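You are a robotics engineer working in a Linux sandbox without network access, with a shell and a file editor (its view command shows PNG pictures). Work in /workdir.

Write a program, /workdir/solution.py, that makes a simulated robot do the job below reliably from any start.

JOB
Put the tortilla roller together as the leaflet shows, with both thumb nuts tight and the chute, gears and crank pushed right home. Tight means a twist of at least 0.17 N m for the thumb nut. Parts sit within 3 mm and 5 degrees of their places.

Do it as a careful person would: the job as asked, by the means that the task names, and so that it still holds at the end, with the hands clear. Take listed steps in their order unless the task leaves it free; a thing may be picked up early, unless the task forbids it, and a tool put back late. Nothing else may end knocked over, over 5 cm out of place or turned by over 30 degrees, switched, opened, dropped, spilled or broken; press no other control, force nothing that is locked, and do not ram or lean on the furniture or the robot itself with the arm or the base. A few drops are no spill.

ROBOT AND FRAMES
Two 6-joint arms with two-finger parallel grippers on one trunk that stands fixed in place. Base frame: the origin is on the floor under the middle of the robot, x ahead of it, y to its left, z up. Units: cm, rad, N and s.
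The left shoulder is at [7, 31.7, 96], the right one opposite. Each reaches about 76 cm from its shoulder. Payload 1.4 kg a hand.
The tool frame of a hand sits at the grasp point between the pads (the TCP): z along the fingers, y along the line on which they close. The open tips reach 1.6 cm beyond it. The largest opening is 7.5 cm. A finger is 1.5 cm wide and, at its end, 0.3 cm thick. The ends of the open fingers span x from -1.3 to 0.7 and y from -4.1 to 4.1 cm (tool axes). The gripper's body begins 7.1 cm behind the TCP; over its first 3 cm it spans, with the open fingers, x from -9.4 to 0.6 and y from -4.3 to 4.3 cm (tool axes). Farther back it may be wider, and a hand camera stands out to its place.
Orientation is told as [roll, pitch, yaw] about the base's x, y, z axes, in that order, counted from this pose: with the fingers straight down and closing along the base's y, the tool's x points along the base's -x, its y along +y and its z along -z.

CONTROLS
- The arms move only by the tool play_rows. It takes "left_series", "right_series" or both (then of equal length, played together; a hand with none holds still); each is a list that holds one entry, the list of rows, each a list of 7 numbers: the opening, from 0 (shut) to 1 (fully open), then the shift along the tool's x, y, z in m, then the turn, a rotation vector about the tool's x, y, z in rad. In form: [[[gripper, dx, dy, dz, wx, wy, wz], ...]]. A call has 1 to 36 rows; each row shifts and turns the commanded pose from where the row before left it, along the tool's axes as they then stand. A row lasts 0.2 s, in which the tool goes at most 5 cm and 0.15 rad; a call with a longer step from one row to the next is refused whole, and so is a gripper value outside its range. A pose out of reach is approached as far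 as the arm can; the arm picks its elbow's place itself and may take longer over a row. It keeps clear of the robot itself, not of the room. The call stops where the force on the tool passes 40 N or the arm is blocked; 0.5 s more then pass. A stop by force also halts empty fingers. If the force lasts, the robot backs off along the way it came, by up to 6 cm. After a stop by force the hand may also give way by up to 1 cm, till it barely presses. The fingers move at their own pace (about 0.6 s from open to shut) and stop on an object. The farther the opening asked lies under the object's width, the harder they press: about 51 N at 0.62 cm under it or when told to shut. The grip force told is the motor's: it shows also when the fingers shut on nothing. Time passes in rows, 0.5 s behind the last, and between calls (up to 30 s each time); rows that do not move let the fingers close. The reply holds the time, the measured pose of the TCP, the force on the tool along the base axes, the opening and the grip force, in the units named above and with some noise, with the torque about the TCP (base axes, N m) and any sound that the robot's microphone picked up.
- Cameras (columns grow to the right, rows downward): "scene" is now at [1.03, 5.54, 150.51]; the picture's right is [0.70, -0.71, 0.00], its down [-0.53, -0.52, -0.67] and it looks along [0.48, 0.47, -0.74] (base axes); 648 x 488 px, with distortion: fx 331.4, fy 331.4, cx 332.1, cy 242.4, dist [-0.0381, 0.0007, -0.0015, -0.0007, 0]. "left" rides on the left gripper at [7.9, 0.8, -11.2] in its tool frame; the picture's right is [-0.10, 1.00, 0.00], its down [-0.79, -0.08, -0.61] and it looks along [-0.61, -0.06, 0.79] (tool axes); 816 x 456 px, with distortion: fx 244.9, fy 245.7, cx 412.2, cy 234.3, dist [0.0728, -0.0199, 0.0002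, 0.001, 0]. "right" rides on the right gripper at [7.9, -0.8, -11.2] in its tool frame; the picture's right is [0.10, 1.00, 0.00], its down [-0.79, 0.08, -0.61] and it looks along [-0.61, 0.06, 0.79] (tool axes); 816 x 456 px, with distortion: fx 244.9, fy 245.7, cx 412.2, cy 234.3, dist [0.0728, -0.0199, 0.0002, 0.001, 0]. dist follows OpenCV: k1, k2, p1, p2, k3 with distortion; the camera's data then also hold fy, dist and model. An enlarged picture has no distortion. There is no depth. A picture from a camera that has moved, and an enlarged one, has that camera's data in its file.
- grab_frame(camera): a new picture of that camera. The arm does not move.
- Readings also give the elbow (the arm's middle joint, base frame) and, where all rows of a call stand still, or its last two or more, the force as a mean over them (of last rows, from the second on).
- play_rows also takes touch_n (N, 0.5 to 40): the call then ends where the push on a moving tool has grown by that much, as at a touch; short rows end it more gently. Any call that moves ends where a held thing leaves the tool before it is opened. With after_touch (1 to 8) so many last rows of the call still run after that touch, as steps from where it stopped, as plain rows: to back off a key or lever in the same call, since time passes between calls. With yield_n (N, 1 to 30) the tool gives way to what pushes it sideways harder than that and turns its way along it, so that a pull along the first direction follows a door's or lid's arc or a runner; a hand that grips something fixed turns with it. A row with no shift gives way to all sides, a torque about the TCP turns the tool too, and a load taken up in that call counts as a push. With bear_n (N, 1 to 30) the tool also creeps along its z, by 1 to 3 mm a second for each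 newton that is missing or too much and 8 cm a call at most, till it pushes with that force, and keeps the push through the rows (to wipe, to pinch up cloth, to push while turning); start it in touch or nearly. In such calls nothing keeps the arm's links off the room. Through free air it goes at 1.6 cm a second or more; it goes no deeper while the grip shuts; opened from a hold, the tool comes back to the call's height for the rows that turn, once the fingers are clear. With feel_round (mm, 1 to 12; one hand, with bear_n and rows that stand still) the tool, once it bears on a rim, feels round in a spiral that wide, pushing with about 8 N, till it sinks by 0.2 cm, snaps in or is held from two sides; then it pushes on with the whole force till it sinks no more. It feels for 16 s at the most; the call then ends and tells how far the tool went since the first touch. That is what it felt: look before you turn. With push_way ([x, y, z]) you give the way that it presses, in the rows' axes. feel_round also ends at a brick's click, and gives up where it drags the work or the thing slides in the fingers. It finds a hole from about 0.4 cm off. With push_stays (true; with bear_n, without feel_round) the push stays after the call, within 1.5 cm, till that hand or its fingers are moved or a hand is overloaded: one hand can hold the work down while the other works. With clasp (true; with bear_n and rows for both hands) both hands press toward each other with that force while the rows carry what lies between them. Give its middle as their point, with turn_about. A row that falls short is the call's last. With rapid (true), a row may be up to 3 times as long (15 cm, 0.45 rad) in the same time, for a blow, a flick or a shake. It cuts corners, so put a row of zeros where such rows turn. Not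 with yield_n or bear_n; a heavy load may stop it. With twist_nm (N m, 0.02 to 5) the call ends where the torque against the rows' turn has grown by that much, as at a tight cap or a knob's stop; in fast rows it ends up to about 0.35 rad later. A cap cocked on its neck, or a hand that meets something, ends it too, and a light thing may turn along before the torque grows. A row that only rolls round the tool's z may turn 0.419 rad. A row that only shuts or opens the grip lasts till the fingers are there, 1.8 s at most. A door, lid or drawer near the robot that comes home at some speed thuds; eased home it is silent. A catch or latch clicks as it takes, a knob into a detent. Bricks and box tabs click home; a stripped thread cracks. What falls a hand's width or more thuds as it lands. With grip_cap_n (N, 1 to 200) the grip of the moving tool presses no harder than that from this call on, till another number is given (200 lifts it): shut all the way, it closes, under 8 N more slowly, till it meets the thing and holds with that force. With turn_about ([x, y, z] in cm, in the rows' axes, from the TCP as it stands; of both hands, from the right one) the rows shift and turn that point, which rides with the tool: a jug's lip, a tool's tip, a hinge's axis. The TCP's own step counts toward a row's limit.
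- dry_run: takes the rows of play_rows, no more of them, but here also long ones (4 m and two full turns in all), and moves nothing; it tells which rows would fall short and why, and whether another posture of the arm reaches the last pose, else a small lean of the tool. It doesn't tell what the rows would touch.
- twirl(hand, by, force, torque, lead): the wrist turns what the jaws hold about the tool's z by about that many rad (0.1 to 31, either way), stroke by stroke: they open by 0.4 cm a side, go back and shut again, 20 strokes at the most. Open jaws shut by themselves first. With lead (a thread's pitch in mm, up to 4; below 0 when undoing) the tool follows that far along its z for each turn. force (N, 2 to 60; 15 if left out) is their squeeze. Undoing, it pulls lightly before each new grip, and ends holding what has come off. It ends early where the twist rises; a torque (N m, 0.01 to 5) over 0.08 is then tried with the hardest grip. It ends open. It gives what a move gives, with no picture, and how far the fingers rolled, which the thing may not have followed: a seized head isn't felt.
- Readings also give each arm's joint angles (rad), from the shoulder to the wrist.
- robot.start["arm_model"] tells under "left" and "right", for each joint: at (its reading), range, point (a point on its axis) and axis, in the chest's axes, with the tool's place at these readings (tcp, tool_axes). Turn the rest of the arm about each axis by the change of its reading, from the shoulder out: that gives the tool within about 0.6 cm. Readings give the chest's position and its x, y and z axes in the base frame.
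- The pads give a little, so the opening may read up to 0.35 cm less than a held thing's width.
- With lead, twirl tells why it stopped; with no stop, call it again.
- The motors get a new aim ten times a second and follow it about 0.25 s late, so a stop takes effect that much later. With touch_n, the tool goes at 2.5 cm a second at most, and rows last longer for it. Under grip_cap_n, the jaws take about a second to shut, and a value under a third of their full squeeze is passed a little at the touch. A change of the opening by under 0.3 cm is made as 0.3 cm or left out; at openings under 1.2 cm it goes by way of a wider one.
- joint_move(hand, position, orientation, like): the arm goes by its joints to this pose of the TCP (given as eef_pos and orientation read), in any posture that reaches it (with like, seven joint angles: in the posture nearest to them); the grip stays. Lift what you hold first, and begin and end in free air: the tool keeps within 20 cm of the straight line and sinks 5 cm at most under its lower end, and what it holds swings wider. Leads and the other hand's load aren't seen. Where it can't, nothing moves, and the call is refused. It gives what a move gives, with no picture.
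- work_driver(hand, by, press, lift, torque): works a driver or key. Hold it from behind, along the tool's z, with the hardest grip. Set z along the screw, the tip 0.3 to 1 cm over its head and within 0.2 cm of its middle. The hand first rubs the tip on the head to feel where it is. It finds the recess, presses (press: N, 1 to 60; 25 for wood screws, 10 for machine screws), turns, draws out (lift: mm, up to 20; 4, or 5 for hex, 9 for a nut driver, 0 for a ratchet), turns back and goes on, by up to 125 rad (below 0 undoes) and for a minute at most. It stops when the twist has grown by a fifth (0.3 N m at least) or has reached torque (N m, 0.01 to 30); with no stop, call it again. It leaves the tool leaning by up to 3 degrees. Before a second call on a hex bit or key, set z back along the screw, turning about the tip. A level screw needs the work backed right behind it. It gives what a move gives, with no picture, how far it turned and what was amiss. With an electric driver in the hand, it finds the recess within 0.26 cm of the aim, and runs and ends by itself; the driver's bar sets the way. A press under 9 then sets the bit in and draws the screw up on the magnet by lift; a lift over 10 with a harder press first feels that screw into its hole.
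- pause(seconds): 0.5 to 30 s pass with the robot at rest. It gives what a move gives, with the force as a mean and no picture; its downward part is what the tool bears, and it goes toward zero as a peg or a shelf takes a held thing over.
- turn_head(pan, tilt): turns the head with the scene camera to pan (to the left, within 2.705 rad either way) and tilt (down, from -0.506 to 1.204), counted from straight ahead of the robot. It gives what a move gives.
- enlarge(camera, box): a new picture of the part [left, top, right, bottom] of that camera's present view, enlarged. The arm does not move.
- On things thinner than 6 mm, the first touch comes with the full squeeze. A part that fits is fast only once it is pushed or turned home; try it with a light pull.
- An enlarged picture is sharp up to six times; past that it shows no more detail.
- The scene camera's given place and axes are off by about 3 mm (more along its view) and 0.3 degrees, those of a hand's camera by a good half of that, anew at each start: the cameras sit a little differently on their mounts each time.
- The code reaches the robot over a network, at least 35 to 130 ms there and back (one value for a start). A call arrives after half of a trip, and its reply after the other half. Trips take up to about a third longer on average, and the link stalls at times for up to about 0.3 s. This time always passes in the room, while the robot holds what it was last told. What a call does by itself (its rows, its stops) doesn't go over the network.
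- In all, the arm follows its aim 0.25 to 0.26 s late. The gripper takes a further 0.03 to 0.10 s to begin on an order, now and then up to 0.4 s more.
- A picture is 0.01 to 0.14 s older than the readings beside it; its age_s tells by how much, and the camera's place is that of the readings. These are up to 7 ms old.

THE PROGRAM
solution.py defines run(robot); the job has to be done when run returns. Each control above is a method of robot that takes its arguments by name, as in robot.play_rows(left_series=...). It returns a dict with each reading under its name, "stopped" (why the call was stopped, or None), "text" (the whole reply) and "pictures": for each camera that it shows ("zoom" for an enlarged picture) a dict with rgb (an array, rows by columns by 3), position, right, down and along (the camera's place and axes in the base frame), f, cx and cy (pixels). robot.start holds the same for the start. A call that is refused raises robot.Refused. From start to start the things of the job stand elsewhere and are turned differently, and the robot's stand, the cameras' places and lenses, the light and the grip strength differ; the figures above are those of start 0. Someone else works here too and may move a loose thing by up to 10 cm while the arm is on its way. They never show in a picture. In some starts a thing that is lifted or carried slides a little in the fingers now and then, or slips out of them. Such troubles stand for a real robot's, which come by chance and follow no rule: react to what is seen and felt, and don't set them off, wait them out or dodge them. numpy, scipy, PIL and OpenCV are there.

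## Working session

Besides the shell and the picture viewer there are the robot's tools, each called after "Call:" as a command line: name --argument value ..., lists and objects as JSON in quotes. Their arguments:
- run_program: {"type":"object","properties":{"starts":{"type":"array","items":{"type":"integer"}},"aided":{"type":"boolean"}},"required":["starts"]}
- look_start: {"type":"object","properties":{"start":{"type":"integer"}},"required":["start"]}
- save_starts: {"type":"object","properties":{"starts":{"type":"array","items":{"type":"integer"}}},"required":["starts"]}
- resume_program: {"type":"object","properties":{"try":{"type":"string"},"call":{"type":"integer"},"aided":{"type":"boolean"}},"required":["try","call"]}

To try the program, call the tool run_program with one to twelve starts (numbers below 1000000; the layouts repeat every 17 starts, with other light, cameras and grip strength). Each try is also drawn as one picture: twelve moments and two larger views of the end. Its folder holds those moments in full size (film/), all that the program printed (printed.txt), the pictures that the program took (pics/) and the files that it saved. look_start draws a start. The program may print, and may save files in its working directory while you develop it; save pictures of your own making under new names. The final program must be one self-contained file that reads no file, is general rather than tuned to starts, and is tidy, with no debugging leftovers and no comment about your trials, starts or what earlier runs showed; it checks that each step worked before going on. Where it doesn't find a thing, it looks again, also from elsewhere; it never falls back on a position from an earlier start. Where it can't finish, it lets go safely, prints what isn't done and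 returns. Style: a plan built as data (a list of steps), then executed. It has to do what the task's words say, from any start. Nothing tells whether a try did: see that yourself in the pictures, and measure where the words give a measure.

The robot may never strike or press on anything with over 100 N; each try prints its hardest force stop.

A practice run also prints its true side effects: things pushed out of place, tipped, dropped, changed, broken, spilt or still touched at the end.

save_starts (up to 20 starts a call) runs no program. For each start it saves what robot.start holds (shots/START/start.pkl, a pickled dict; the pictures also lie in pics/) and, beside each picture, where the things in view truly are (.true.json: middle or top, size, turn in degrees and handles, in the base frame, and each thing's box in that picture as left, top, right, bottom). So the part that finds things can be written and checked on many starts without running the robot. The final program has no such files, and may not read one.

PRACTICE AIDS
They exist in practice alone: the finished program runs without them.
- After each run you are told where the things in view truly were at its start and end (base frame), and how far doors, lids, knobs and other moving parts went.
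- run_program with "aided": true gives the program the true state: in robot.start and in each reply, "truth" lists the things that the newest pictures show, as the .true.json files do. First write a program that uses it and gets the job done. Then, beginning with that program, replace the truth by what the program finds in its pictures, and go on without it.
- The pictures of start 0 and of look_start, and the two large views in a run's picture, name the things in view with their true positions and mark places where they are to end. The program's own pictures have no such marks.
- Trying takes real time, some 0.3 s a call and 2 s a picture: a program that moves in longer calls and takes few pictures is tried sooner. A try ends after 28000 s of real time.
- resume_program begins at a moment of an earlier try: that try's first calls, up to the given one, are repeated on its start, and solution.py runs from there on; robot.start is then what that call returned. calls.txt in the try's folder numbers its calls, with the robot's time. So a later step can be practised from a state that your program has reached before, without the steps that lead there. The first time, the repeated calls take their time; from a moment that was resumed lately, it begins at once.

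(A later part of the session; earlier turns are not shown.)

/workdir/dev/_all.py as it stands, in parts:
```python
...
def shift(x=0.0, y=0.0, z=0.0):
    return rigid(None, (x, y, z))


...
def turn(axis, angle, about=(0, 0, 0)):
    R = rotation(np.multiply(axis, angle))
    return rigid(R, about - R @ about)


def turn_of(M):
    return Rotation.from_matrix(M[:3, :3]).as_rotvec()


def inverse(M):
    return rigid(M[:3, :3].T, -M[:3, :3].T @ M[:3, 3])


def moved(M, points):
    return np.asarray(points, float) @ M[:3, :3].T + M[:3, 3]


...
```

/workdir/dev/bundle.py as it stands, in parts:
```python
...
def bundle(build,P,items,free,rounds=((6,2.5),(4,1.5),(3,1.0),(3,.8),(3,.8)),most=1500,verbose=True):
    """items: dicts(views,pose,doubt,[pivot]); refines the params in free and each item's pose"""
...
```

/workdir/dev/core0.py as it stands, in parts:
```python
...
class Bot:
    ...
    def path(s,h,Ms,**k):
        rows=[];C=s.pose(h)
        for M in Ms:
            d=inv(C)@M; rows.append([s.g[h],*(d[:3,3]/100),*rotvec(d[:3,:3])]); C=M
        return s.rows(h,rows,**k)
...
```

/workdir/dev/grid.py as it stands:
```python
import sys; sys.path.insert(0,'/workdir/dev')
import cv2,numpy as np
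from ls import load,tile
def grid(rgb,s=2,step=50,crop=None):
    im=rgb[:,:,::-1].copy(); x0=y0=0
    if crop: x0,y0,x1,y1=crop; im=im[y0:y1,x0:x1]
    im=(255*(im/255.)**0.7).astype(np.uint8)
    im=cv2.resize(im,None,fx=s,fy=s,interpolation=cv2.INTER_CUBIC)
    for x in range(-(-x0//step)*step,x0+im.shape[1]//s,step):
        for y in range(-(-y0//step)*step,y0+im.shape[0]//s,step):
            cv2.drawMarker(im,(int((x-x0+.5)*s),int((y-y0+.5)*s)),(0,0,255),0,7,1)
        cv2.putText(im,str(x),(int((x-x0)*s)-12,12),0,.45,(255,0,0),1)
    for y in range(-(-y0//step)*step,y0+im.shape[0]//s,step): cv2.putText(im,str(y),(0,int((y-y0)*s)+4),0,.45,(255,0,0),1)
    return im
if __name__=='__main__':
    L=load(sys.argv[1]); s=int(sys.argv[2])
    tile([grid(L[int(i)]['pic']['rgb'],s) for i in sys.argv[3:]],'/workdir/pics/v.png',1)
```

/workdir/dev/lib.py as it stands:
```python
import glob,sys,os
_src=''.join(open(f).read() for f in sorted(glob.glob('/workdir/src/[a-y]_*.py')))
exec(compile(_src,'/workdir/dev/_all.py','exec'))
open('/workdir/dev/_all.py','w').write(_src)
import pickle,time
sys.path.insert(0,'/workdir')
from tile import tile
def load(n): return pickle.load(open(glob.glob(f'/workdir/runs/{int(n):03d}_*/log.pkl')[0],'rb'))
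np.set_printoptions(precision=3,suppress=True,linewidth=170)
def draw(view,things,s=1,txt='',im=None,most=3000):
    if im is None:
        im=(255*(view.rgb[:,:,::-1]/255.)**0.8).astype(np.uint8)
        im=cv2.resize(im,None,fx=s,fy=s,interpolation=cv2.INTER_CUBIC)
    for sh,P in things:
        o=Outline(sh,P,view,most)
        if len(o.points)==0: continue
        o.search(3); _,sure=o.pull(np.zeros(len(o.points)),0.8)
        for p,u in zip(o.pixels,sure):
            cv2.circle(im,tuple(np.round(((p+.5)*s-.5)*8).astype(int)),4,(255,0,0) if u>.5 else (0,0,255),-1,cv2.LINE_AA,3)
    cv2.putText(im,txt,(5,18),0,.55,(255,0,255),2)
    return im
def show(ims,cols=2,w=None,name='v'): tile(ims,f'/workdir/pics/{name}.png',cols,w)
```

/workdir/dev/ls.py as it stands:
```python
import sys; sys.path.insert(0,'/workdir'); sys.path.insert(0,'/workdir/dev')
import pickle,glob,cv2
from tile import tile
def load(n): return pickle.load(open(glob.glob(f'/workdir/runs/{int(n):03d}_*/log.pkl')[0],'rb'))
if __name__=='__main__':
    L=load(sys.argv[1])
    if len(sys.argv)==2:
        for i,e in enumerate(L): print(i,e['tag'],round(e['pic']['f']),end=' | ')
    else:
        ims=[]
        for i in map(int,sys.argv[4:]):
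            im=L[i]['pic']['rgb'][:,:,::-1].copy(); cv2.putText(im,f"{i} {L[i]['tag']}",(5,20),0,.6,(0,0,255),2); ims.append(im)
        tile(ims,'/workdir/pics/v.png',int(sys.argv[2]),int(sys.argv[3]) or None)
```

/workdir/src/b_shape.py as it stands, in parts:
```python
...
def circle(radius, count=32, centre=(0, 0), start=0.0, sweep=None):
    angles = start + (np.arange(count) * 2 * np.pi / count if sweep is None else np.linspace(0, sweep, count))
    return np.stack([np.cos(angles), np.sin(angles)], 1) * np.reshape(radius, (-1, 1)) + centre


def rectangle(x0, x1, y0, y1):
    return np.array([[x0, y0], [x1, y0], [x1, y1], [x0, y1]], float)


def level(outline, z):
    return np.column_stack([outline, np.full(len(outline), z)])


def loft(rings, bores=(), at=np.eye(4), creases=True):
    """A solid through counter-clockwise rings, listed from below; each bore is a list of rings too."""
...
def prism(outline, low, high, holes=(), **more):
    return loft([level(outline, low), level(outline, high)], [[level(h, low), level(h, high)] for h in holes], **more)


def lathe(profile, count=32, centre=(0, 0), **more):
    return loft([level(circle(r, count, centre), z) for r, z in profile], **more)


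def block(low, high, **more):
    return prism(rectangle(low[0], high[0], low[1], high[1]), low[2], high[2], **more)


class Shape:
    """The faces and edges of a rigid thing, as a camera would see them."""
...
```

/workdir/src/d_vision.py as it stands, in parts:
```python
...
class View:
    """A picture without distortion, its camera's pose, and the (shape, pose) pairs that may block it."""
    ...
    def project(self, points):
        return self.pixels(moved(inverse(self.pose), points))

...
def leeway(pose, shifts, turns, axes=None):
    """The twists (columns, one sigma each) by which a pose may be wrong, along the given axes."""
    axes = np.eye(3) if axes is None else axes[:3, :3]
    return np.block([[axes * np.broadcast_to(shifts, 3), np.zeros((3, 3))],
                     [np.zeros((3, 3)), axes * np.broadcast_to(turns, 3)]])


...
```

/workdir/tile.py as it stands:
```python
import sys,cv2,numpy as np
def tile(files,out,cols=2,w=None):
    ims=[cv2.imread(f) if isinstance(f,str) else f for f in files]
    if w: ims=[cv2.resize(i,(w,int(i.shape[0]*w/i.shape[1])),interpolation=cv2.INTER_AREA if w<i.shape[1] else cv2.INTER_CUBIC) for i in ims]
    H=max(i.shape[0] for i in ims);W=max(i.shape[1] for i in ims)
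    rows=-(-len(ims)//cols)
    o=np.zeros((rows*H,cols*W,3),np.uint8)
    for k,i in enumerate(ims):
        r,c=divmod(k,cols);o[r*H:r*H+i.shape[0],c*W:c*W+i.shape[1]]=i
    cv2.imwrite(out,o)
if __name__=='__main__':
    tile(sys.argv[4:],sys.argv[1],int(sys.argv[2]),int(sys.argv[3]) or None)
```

```bash
cd /workdir; python3 dev/ls.py 6
```

```text
0 gear:zleft 991 | 1 gear:zleft 951 | 2 gear:zleft 984 | 3 gear:zleft 1130 | 4 gear:zleft 1105 | 5 gear:zleft 1189 | 6 nut:zleft 1254 | 7 nut:zleft 1346 | 8 nut:zleft 1393 | 9 bar:zleft 673 | 10 bar:zleft 797 | 11 bar:zleft 852 | 12 bar:zleft 686 | 13 form:zleft 689 | 14 form:zleft 918 | 15 form:zleft 424 | 16 form:zleft 436 | 17 formR:zleft 1177 | 18 formR:zleft 1568 | 19 formR:zleft 1108 | 20 formL:zleft 1214 | 21 formL:zleft 1686 | 22 formL:zleft 1028 | 23 plain:zleft 769 | 24 plain:zleft 486 | 25 crank:zright 609 | 26 crank:zright 787 | 27 crank:zright 781 | 28 crank:zright 637 | 29 crank:zright 661 | 30 hub:zright 1175 | 31 hub:zright 1407 | 32 hub:zright 1201 | 33 hopper:zright 477 | 34 hopper:zright 706 | 35 hopper:zright 460 | 36 hopper:zright 424 | 37 chute:zright 664 | 38 chute:zright 1090 | 39 chute:zright 687 | 40 chute:zright 593 | 41 grip:zscene 775 | 42 grip:zscene 772 | 43 grip:zscene 797 | 44 grip:zscene 797 | 45 grip:zscene 797 | 46 own:right 245 | 47 own:zright 660 | 48 grip:zscene 775 | 49 grip:zscene 759 | 
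```

```bash
cd /workdir; python3 dev/ls.py 6 3 640 1 2 3 7 8 10 17 18 19 21 22 23 26 27 30
```

```text
(no output)
```

View /workdir/pics/v.png

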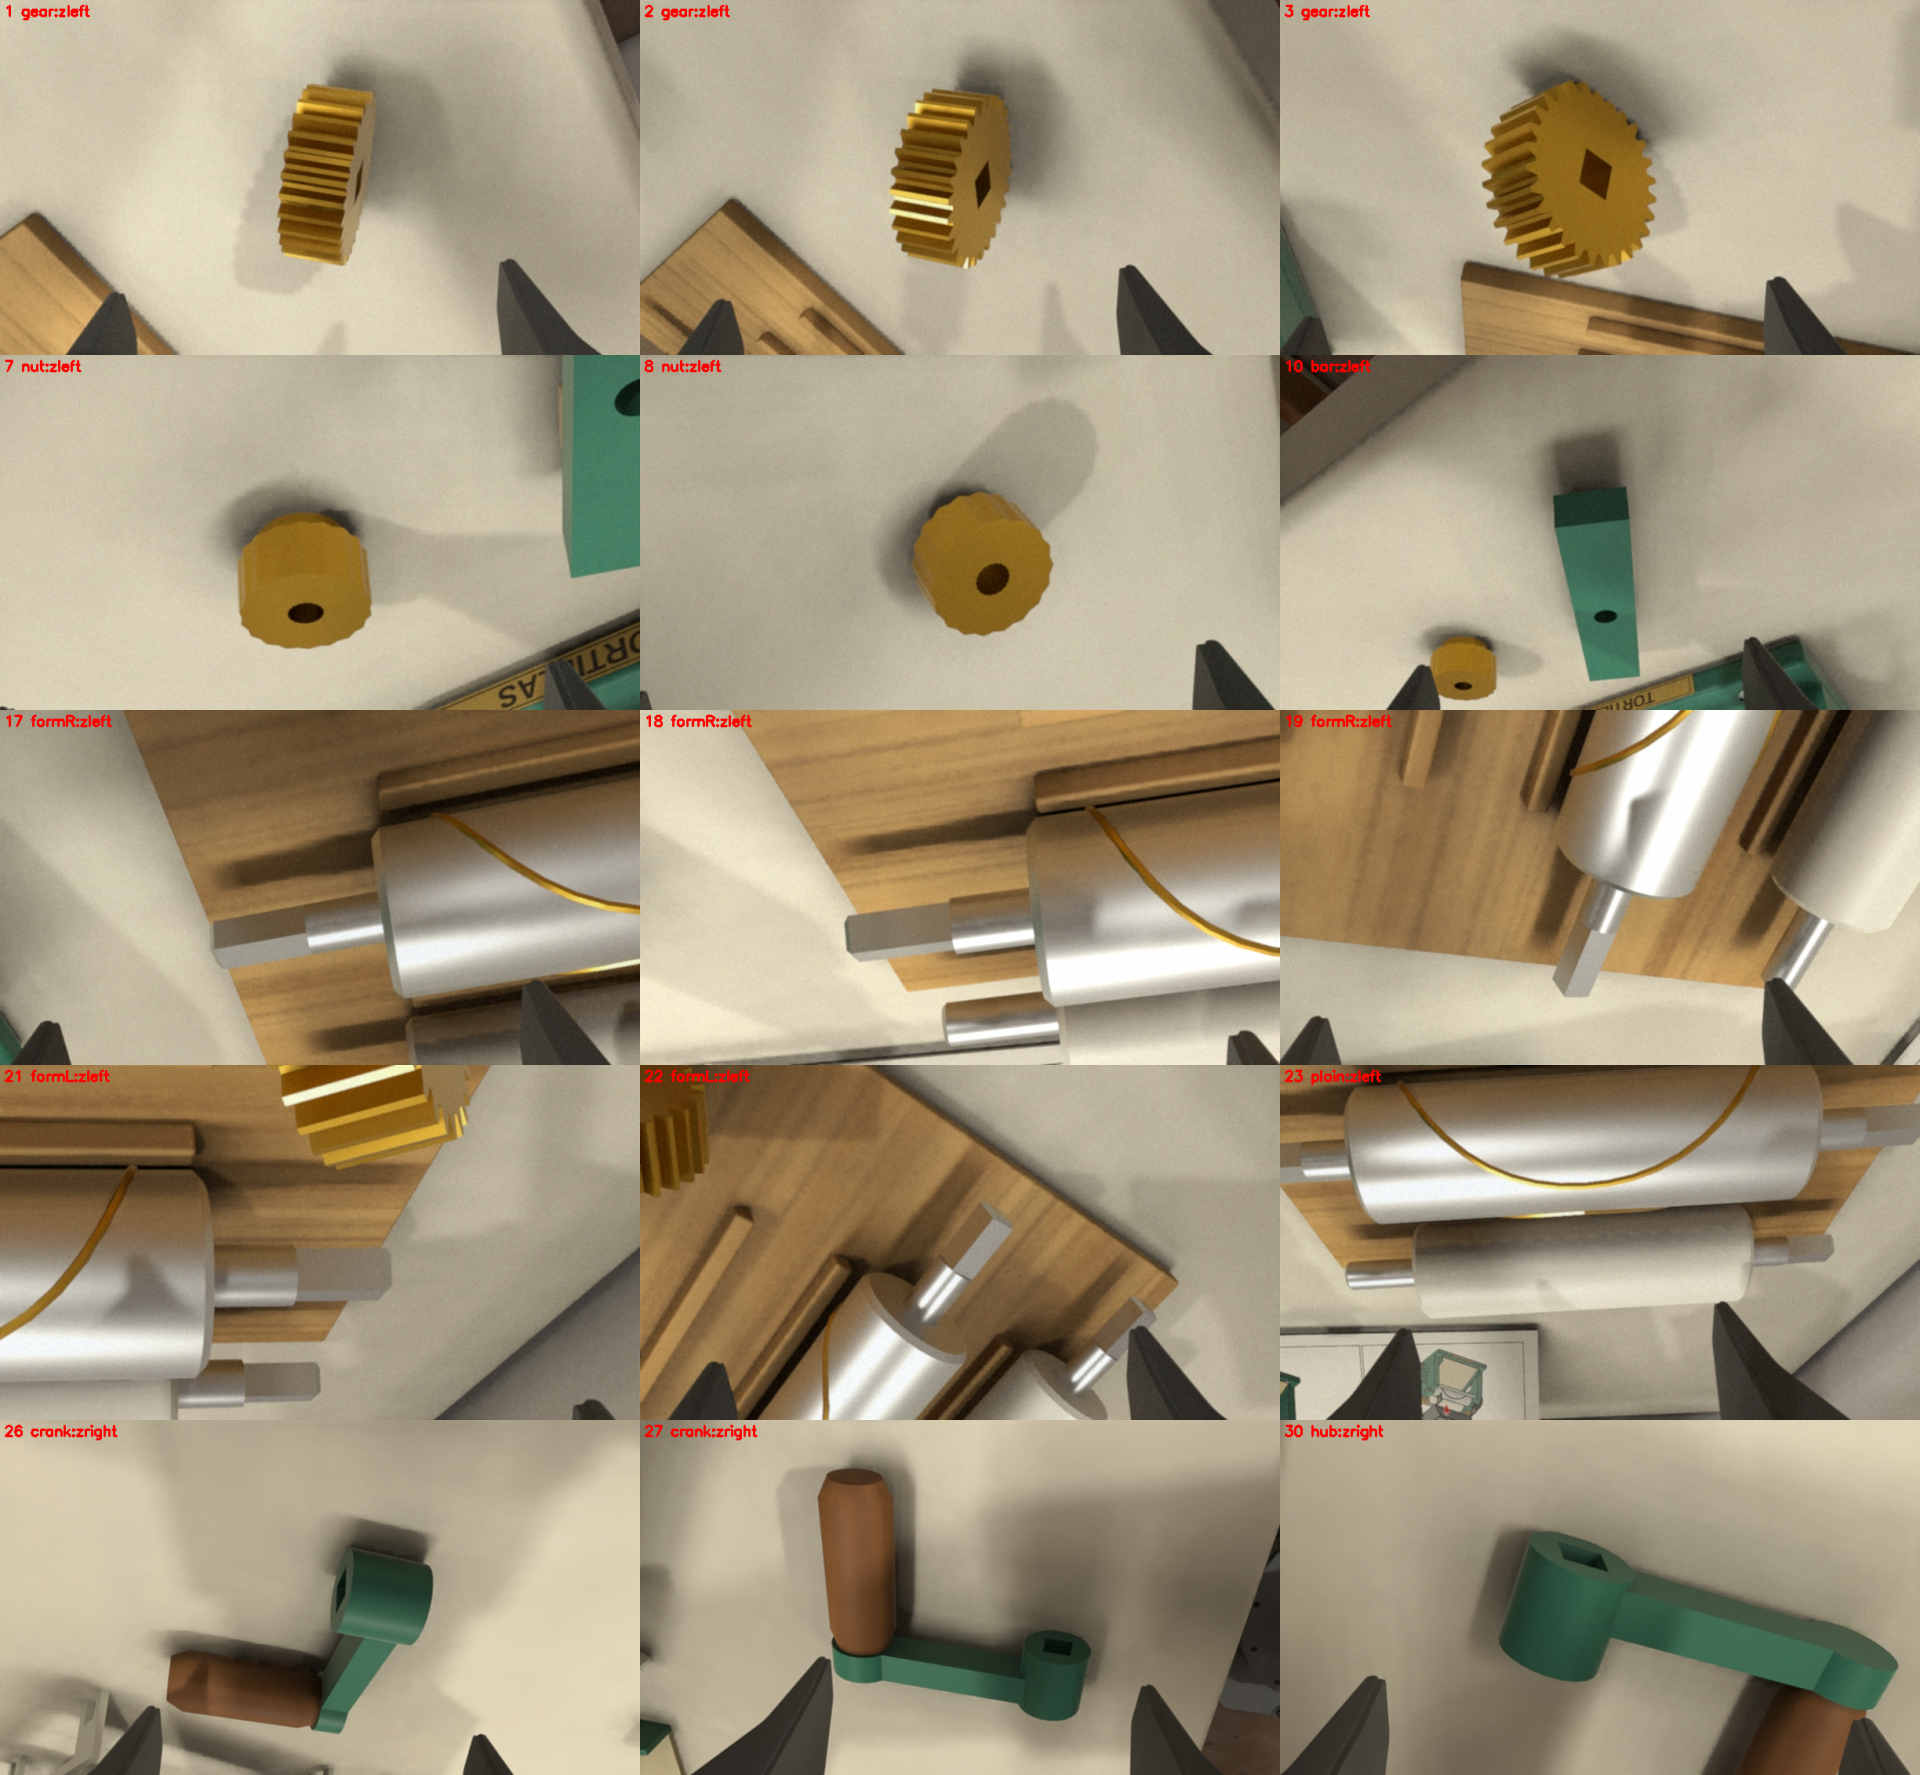

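```bash
cd /workdir; python3 - <<'E'
import sys; sys.path.insert(0,'dev')
from grid import *
L=load(6); tile([grid(L[i]['pic']['rgb'],1) for i in (33,34,35,36,39,40)],'pics/v.png',2,960)
tile([grid(L[i]['pic']['rgb'],1) for i in (41,42,43,44,45,49)],'pics/w.png',3)
E
```

```text
(no output)
```

View /workdir/pics/v.png

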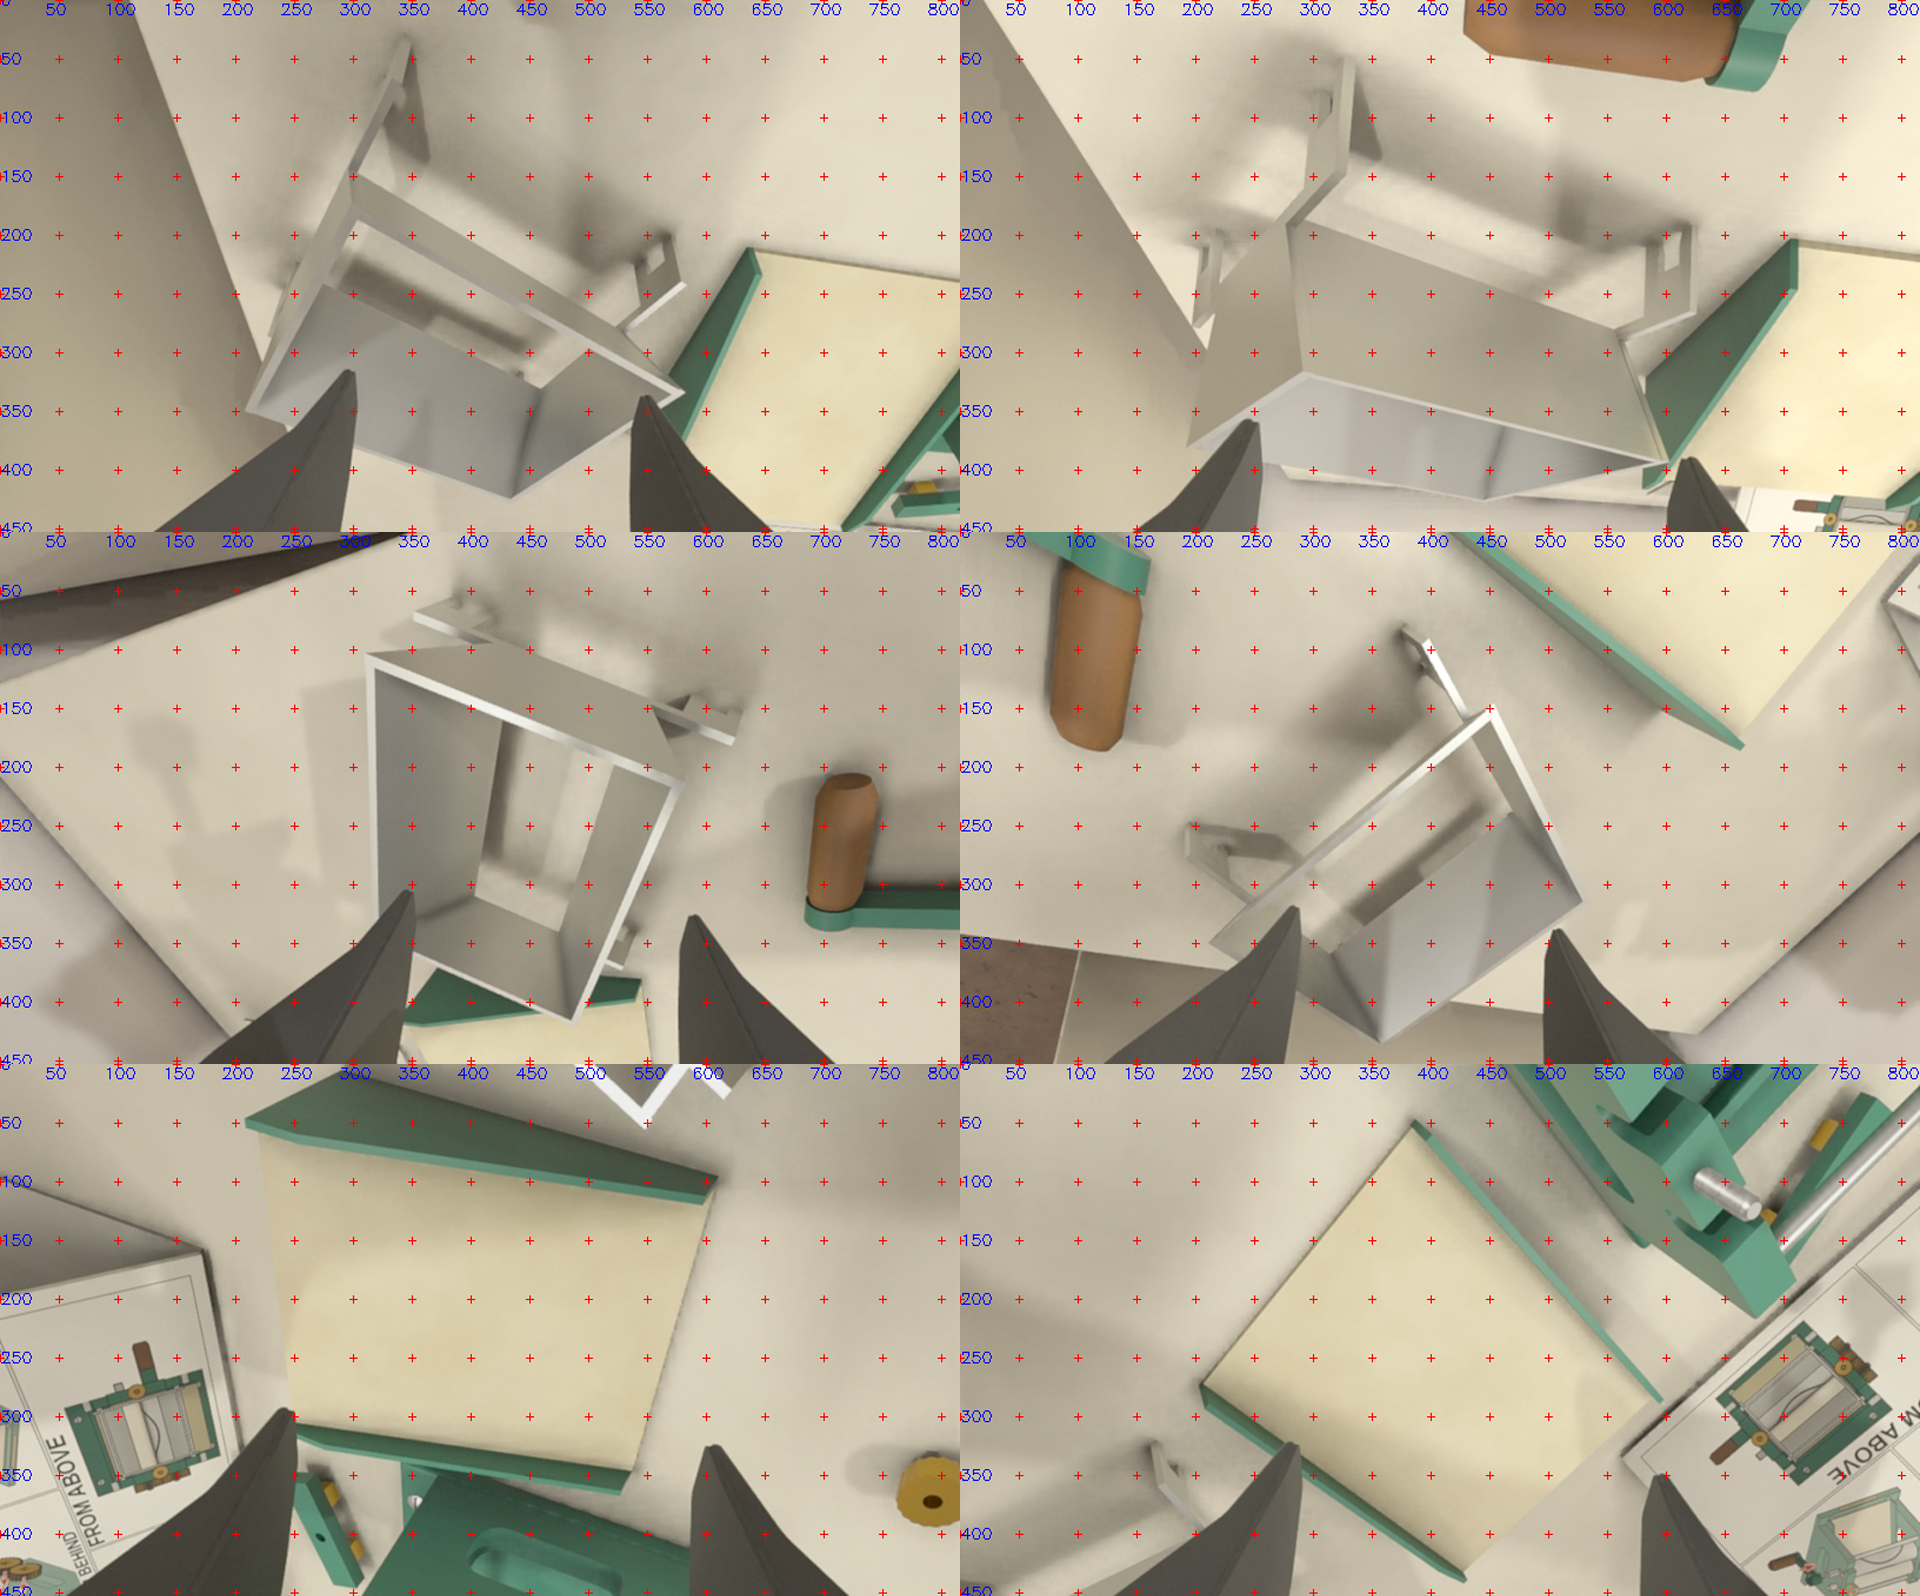

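View /workdir/pics/w.png

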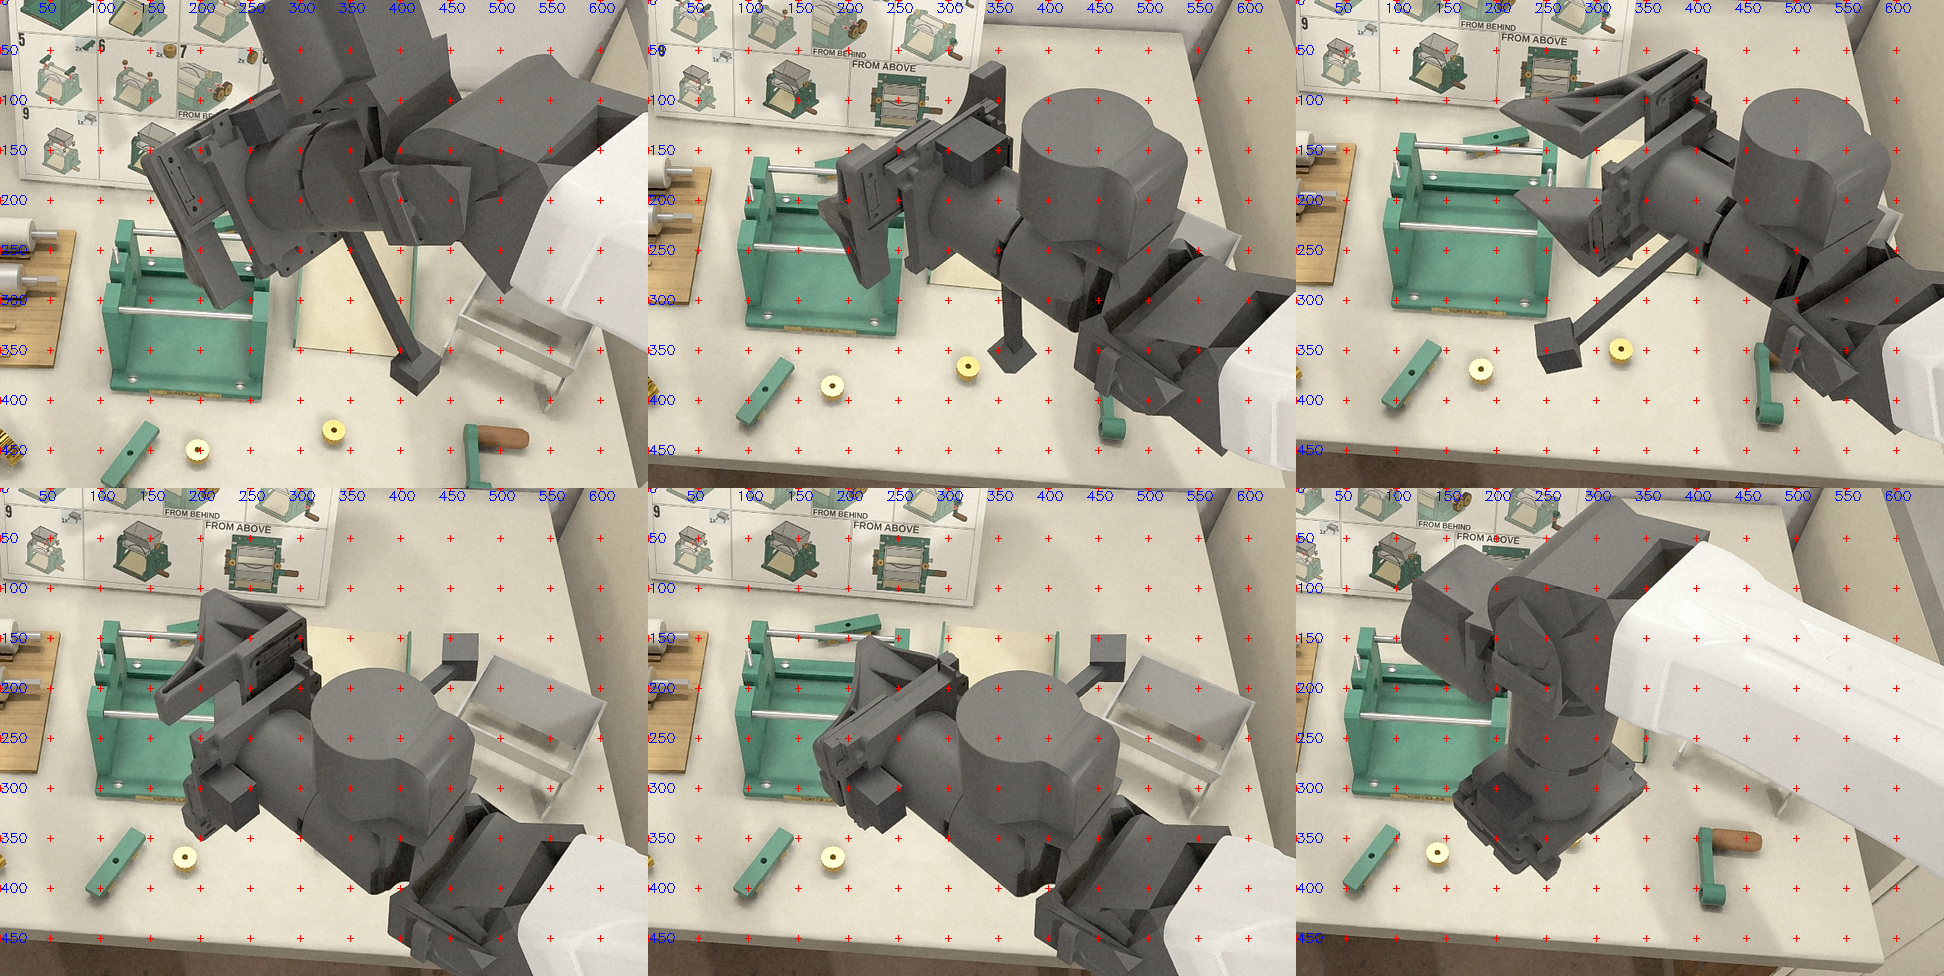

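```bash
cd /workdir/dev; cat > m_parts.py <<'E'
from bundle import *
L6=load(6); L5=load(5)
def hv(i): return View(L6[i]['pic'],L6[i]['cam'])
def sv(i): return View(L5[i]['pic'])
def place(c,yaw,R=np.eye(4)): return shift(*c)@turn(Z,yaw*DEG)@R
def start(sh,G,views,reach=60,turns=.012,sh_=.5):
    items=[]
    for v in views:
        d=leeway(G,sh_,turns); f=Fit(sh,G,[v],d,reach); items.append(dict(views=[v],pose=f.pose,guess=G,state=f.state,doubt=d,m=f.match))
    return items
def crop(sh,it,s=1,size=(480,400)):
    v=it['views'][0]; uv=v.project(moved(it['pose'],sh.points)); lo=np.clip(uv.min(0)-12,0,v.size).astype(int); hi=np.clip(uv.max(0)+12,0,v.size).astype(int)
    s=min(size[0]/(hi-lo)[0],size[1]/(hi-lo)[1]); im=draw(v,[(sh,it['pose'])],s=s)
    return im[int(lo[1]*s):int(hi[1]*s),int(lo[0]*s):int(hi[0]*s)]
def gear(n,ro,ri,wt,wb,ph,sq,th):
    n=int(n); a=(np.arange(n)[:,None]+ph+np.array([-wb,-wt,wt,wb])).ravel()*2*np.pi/n; r=np.tile([ri,ro,ro,ri],n)
    return Shape(prism(np.c_[np.cos(a),np.sin(a)]*r[:,None],-th,th,[rectangle(-sq,sq,-sq,sq)],at=ALONG_X),paint='brass')
def nut(n,ro,ri,H,bz,br,hr,ph):
    n=int(n); return Shape(prism(circle(np.tile([ro,ri,ri],n),3*n,start=ph),bz,H,[circle(hr,16)]),lathe([(br,0),(br,bz)]),paint='brass')
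def bar(w,l,H,z,hr,py,pw,pl):
    return Shape(prism(rectangle(-w,w,-l,l),z,H,[circle(hr,20)]),*[block((-pw,k*py-pl,0),(pw,k*py+pl,z)) for k in(-1,1)])
def crank(hr,hl,sq,aw,at,al,er,gr,g0,g1,g2,g3,gr0,gr3):
    return Shape(prism(circle(hr),0,hl,[rectangle(-sq,sq,-sq,sq)],at=ALONG_X),block((0,-aw,-al+er*.8),(at,aw,-hr*.85)),lathe([(er,0),(er,at)],32,(0,-al),at=ALONG_X),
      lathe([(gr0,g0),(gr,g1),(gr,g2),(gr3,g3)],32,(0,-al),at=ALONG_X))
def roller(r,bl,ch,sr,s0,s1,sq,c,right,rs,re):
    def sqend(a,b): return loft([level(rectangle(-k,k,-k,k),z) for k,z in[(sq,a),(sq,b-c),(sq-c,b)]],at=ALONG_X)
    s=[lathe([(r-ch,-bl),(r,-bl+ch),(r,bl-ch),(r-ch,bl)],48,at=ALONG_X),lathe([(sr,-s0),(sr,-bl)],24,at=ALONG_X)]
    p,f,k=sqend(s0,s1); s.append((moved(turn(Z,np.pi),p),f,k))
    if right: s+=[lathe([(sr,bl),(sr,rs)],24,at=ALONG_X),sqend(rs,re)]
    else: s+=[lathe([(sr,bl),(sr,re-c),(sr-c,re)],24,at=ALONG_X)]
    return Shape(*s)
if __name__=='__main__':
    ims=[]
    G=place((36.5,26.2,76),-37); P=dict(n=28,ro=2,ri=1.75,wt=.12,wb=.3,ph=0,sq=.45,th=.8)
    for n in (24,26,28,30,32):
        for ph in (0,.25,.5,.75): print(n,ph,round(np.mean([i['m'] for i in start(gear(**{**P,'n':n,'ph':ph}),G,[hv(2),hv(3)])]),2),end=' | ')
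    print()
    G=place((37.8,6,74),-88); Q=dict(n=16,ro=1.15,ri=1.09,H=1.6,bz=.4,br=.85,hr=.3,ph=0)
    it=start(nut(**Q),G,[hv(6),hv(7),hv(8)]); Q=bundle(nut,Q,it,['ri','H','bz','br','hr','ph']); ims+=[crop(nut(**Q),i) for i in it]
    G=place((36.7,12.9,74),-118); Q=dict(w=.9,l=4,H=2,z=1.1,hr=.35,py=2.1,pw=.7,pl=.55)
    it=start(bar(**Q),G,[hv(9),hv(10),hv(11),hv(12),sv(6)]); Q=bundle(bar,Q,it,['w','z','hr','py','pw','pl']); ims+=[crop(bar(**Q),i) for i in it]
    G=place((38.6,-25.3,75.1),-92,turn(X,np.pi/2)@shift(-3.3,0,3.3)); Q=dict(hr=1.1,hl=2.2,sq=.45,aw=.6,at=1,al=6.7,er=1.,gr=1.0,g0=1,g1=1.5,g2=6,g3=6.6,gr0=.75,gr3=.7)
    it=start(crank(**Q),G,[hv(i) for i in range(25,33)]+[sv(9)],turns=.03); Q=bundle(crank,Q,it,[k for k in Q if k!='g3'],rounds=((12,6),(10,4),(6,2.5),(4,1.5),(3,1),(3,.8))); ims+=[crop(crank(**Q),i) for i in it[:4]]
    G=place((57.4,35.1,76.8),-87,turn(X,6*DEG)); Q=dict(r=2,bl=6.6,ch=.2,sr=.6,s0=8.6,s1=10.8,sq=.45,c=.1,right=1,rs=8.6,re=10.8)
    it=start(roller(**Q),G,[hv(i) for i in range(13,24)]+[sv(4)],turns=.03); Q=bundle(roller,Q,it,['bl','ch','sr','s0','sq','c','rs','re','r'],rounds=((12,6),(10,4),(6,2.5),(4,1.5),(3,1),(3,.8))); ims+=[crop(roller(**Q),it[i]) for i in(4,5,8,9)]
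    for i in it: print(turn_of(inverse(place((0,0,0),-87))@i['pose'])/DEG,end='')
    show(ims,4)
E
python3 m_parts.py
```

```text
24 0 0.45 | 24 0.25 0.46 | 24 0.5 0.48 | 24 0.75 0.48 | 26 0 0.53 | 26 0.25 0.52 | 26 0.5 0.56 | 26 0.75 0.56 | 28 0 0.49 | 28 0.25 0.44 | 28 0.5 0.47 | 28 0.75 0.48 | 30 0 0.41 | 30 0.25 0.47 | 30 0.5 0.42 | 30 0.75 0.43 | 32 0 0.47 | 32 0.25 0.46 | 32 0.5 0.44 | 32 0.75 0.46 | 
ri=1.140~0.001, H=1.502~0.009, bz=0.453~0.009, br=0.817~0.008, hr=0.316~0.001, ph=0.024~0.009
match [0.72 0.78 0.72]
w=0.895~0.001, z=0.995~0.004, hr=0.341~0.002, py=2.101~0.004, pw=0.804~0.004, pl=0.606~0.004
match [0.89 0.9  0.87 0.86 0.87]
hr=1.118~0.001, hl=2.079~0.003, sq=0.467~0.003, aw=0.711~0.002, at=1.045~0.001, al=6.798~0.006, er=1.104~0.003, gr=1.120~0.001, g0=1.141~0.200, g1=1.042~0.002, g2=6.420~0.007, gr0=0.672~0.200, gr3=0.799~0.008
match [0.69 0.72 0.75 0.72 0.7  0.66 0.67 0.76 0.69]
bl=6.750~0.004, ch=0.000~0.001, sr=0.607~0.001, s0=8.646~0.005, sq=0.426~0.001, c=0.012~0.005, rs=8.644~0.007, re=10.981~0.008, r=2.013~0.002
match [0.76 0.79 0.77 0.68 0.83 0.82 0.81 0.79 0.45 0.58 0.79 0.81]
[-4.658  0.721  0.035][-5.267  0.447  0.095][-3.755 -1.801 -1.466][-3.701  3.129  1.337][-4.426  1.614  1.156][-5.311  0.451  1.028][-4.358 -0.69  -1.033][-4.95  -0.642 -1.702][14.713  0.587  5.057][-4.422 -1.312 -2.119][-5.229  0.329 -0.029][-3.618 -2.216 -1.998]
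```

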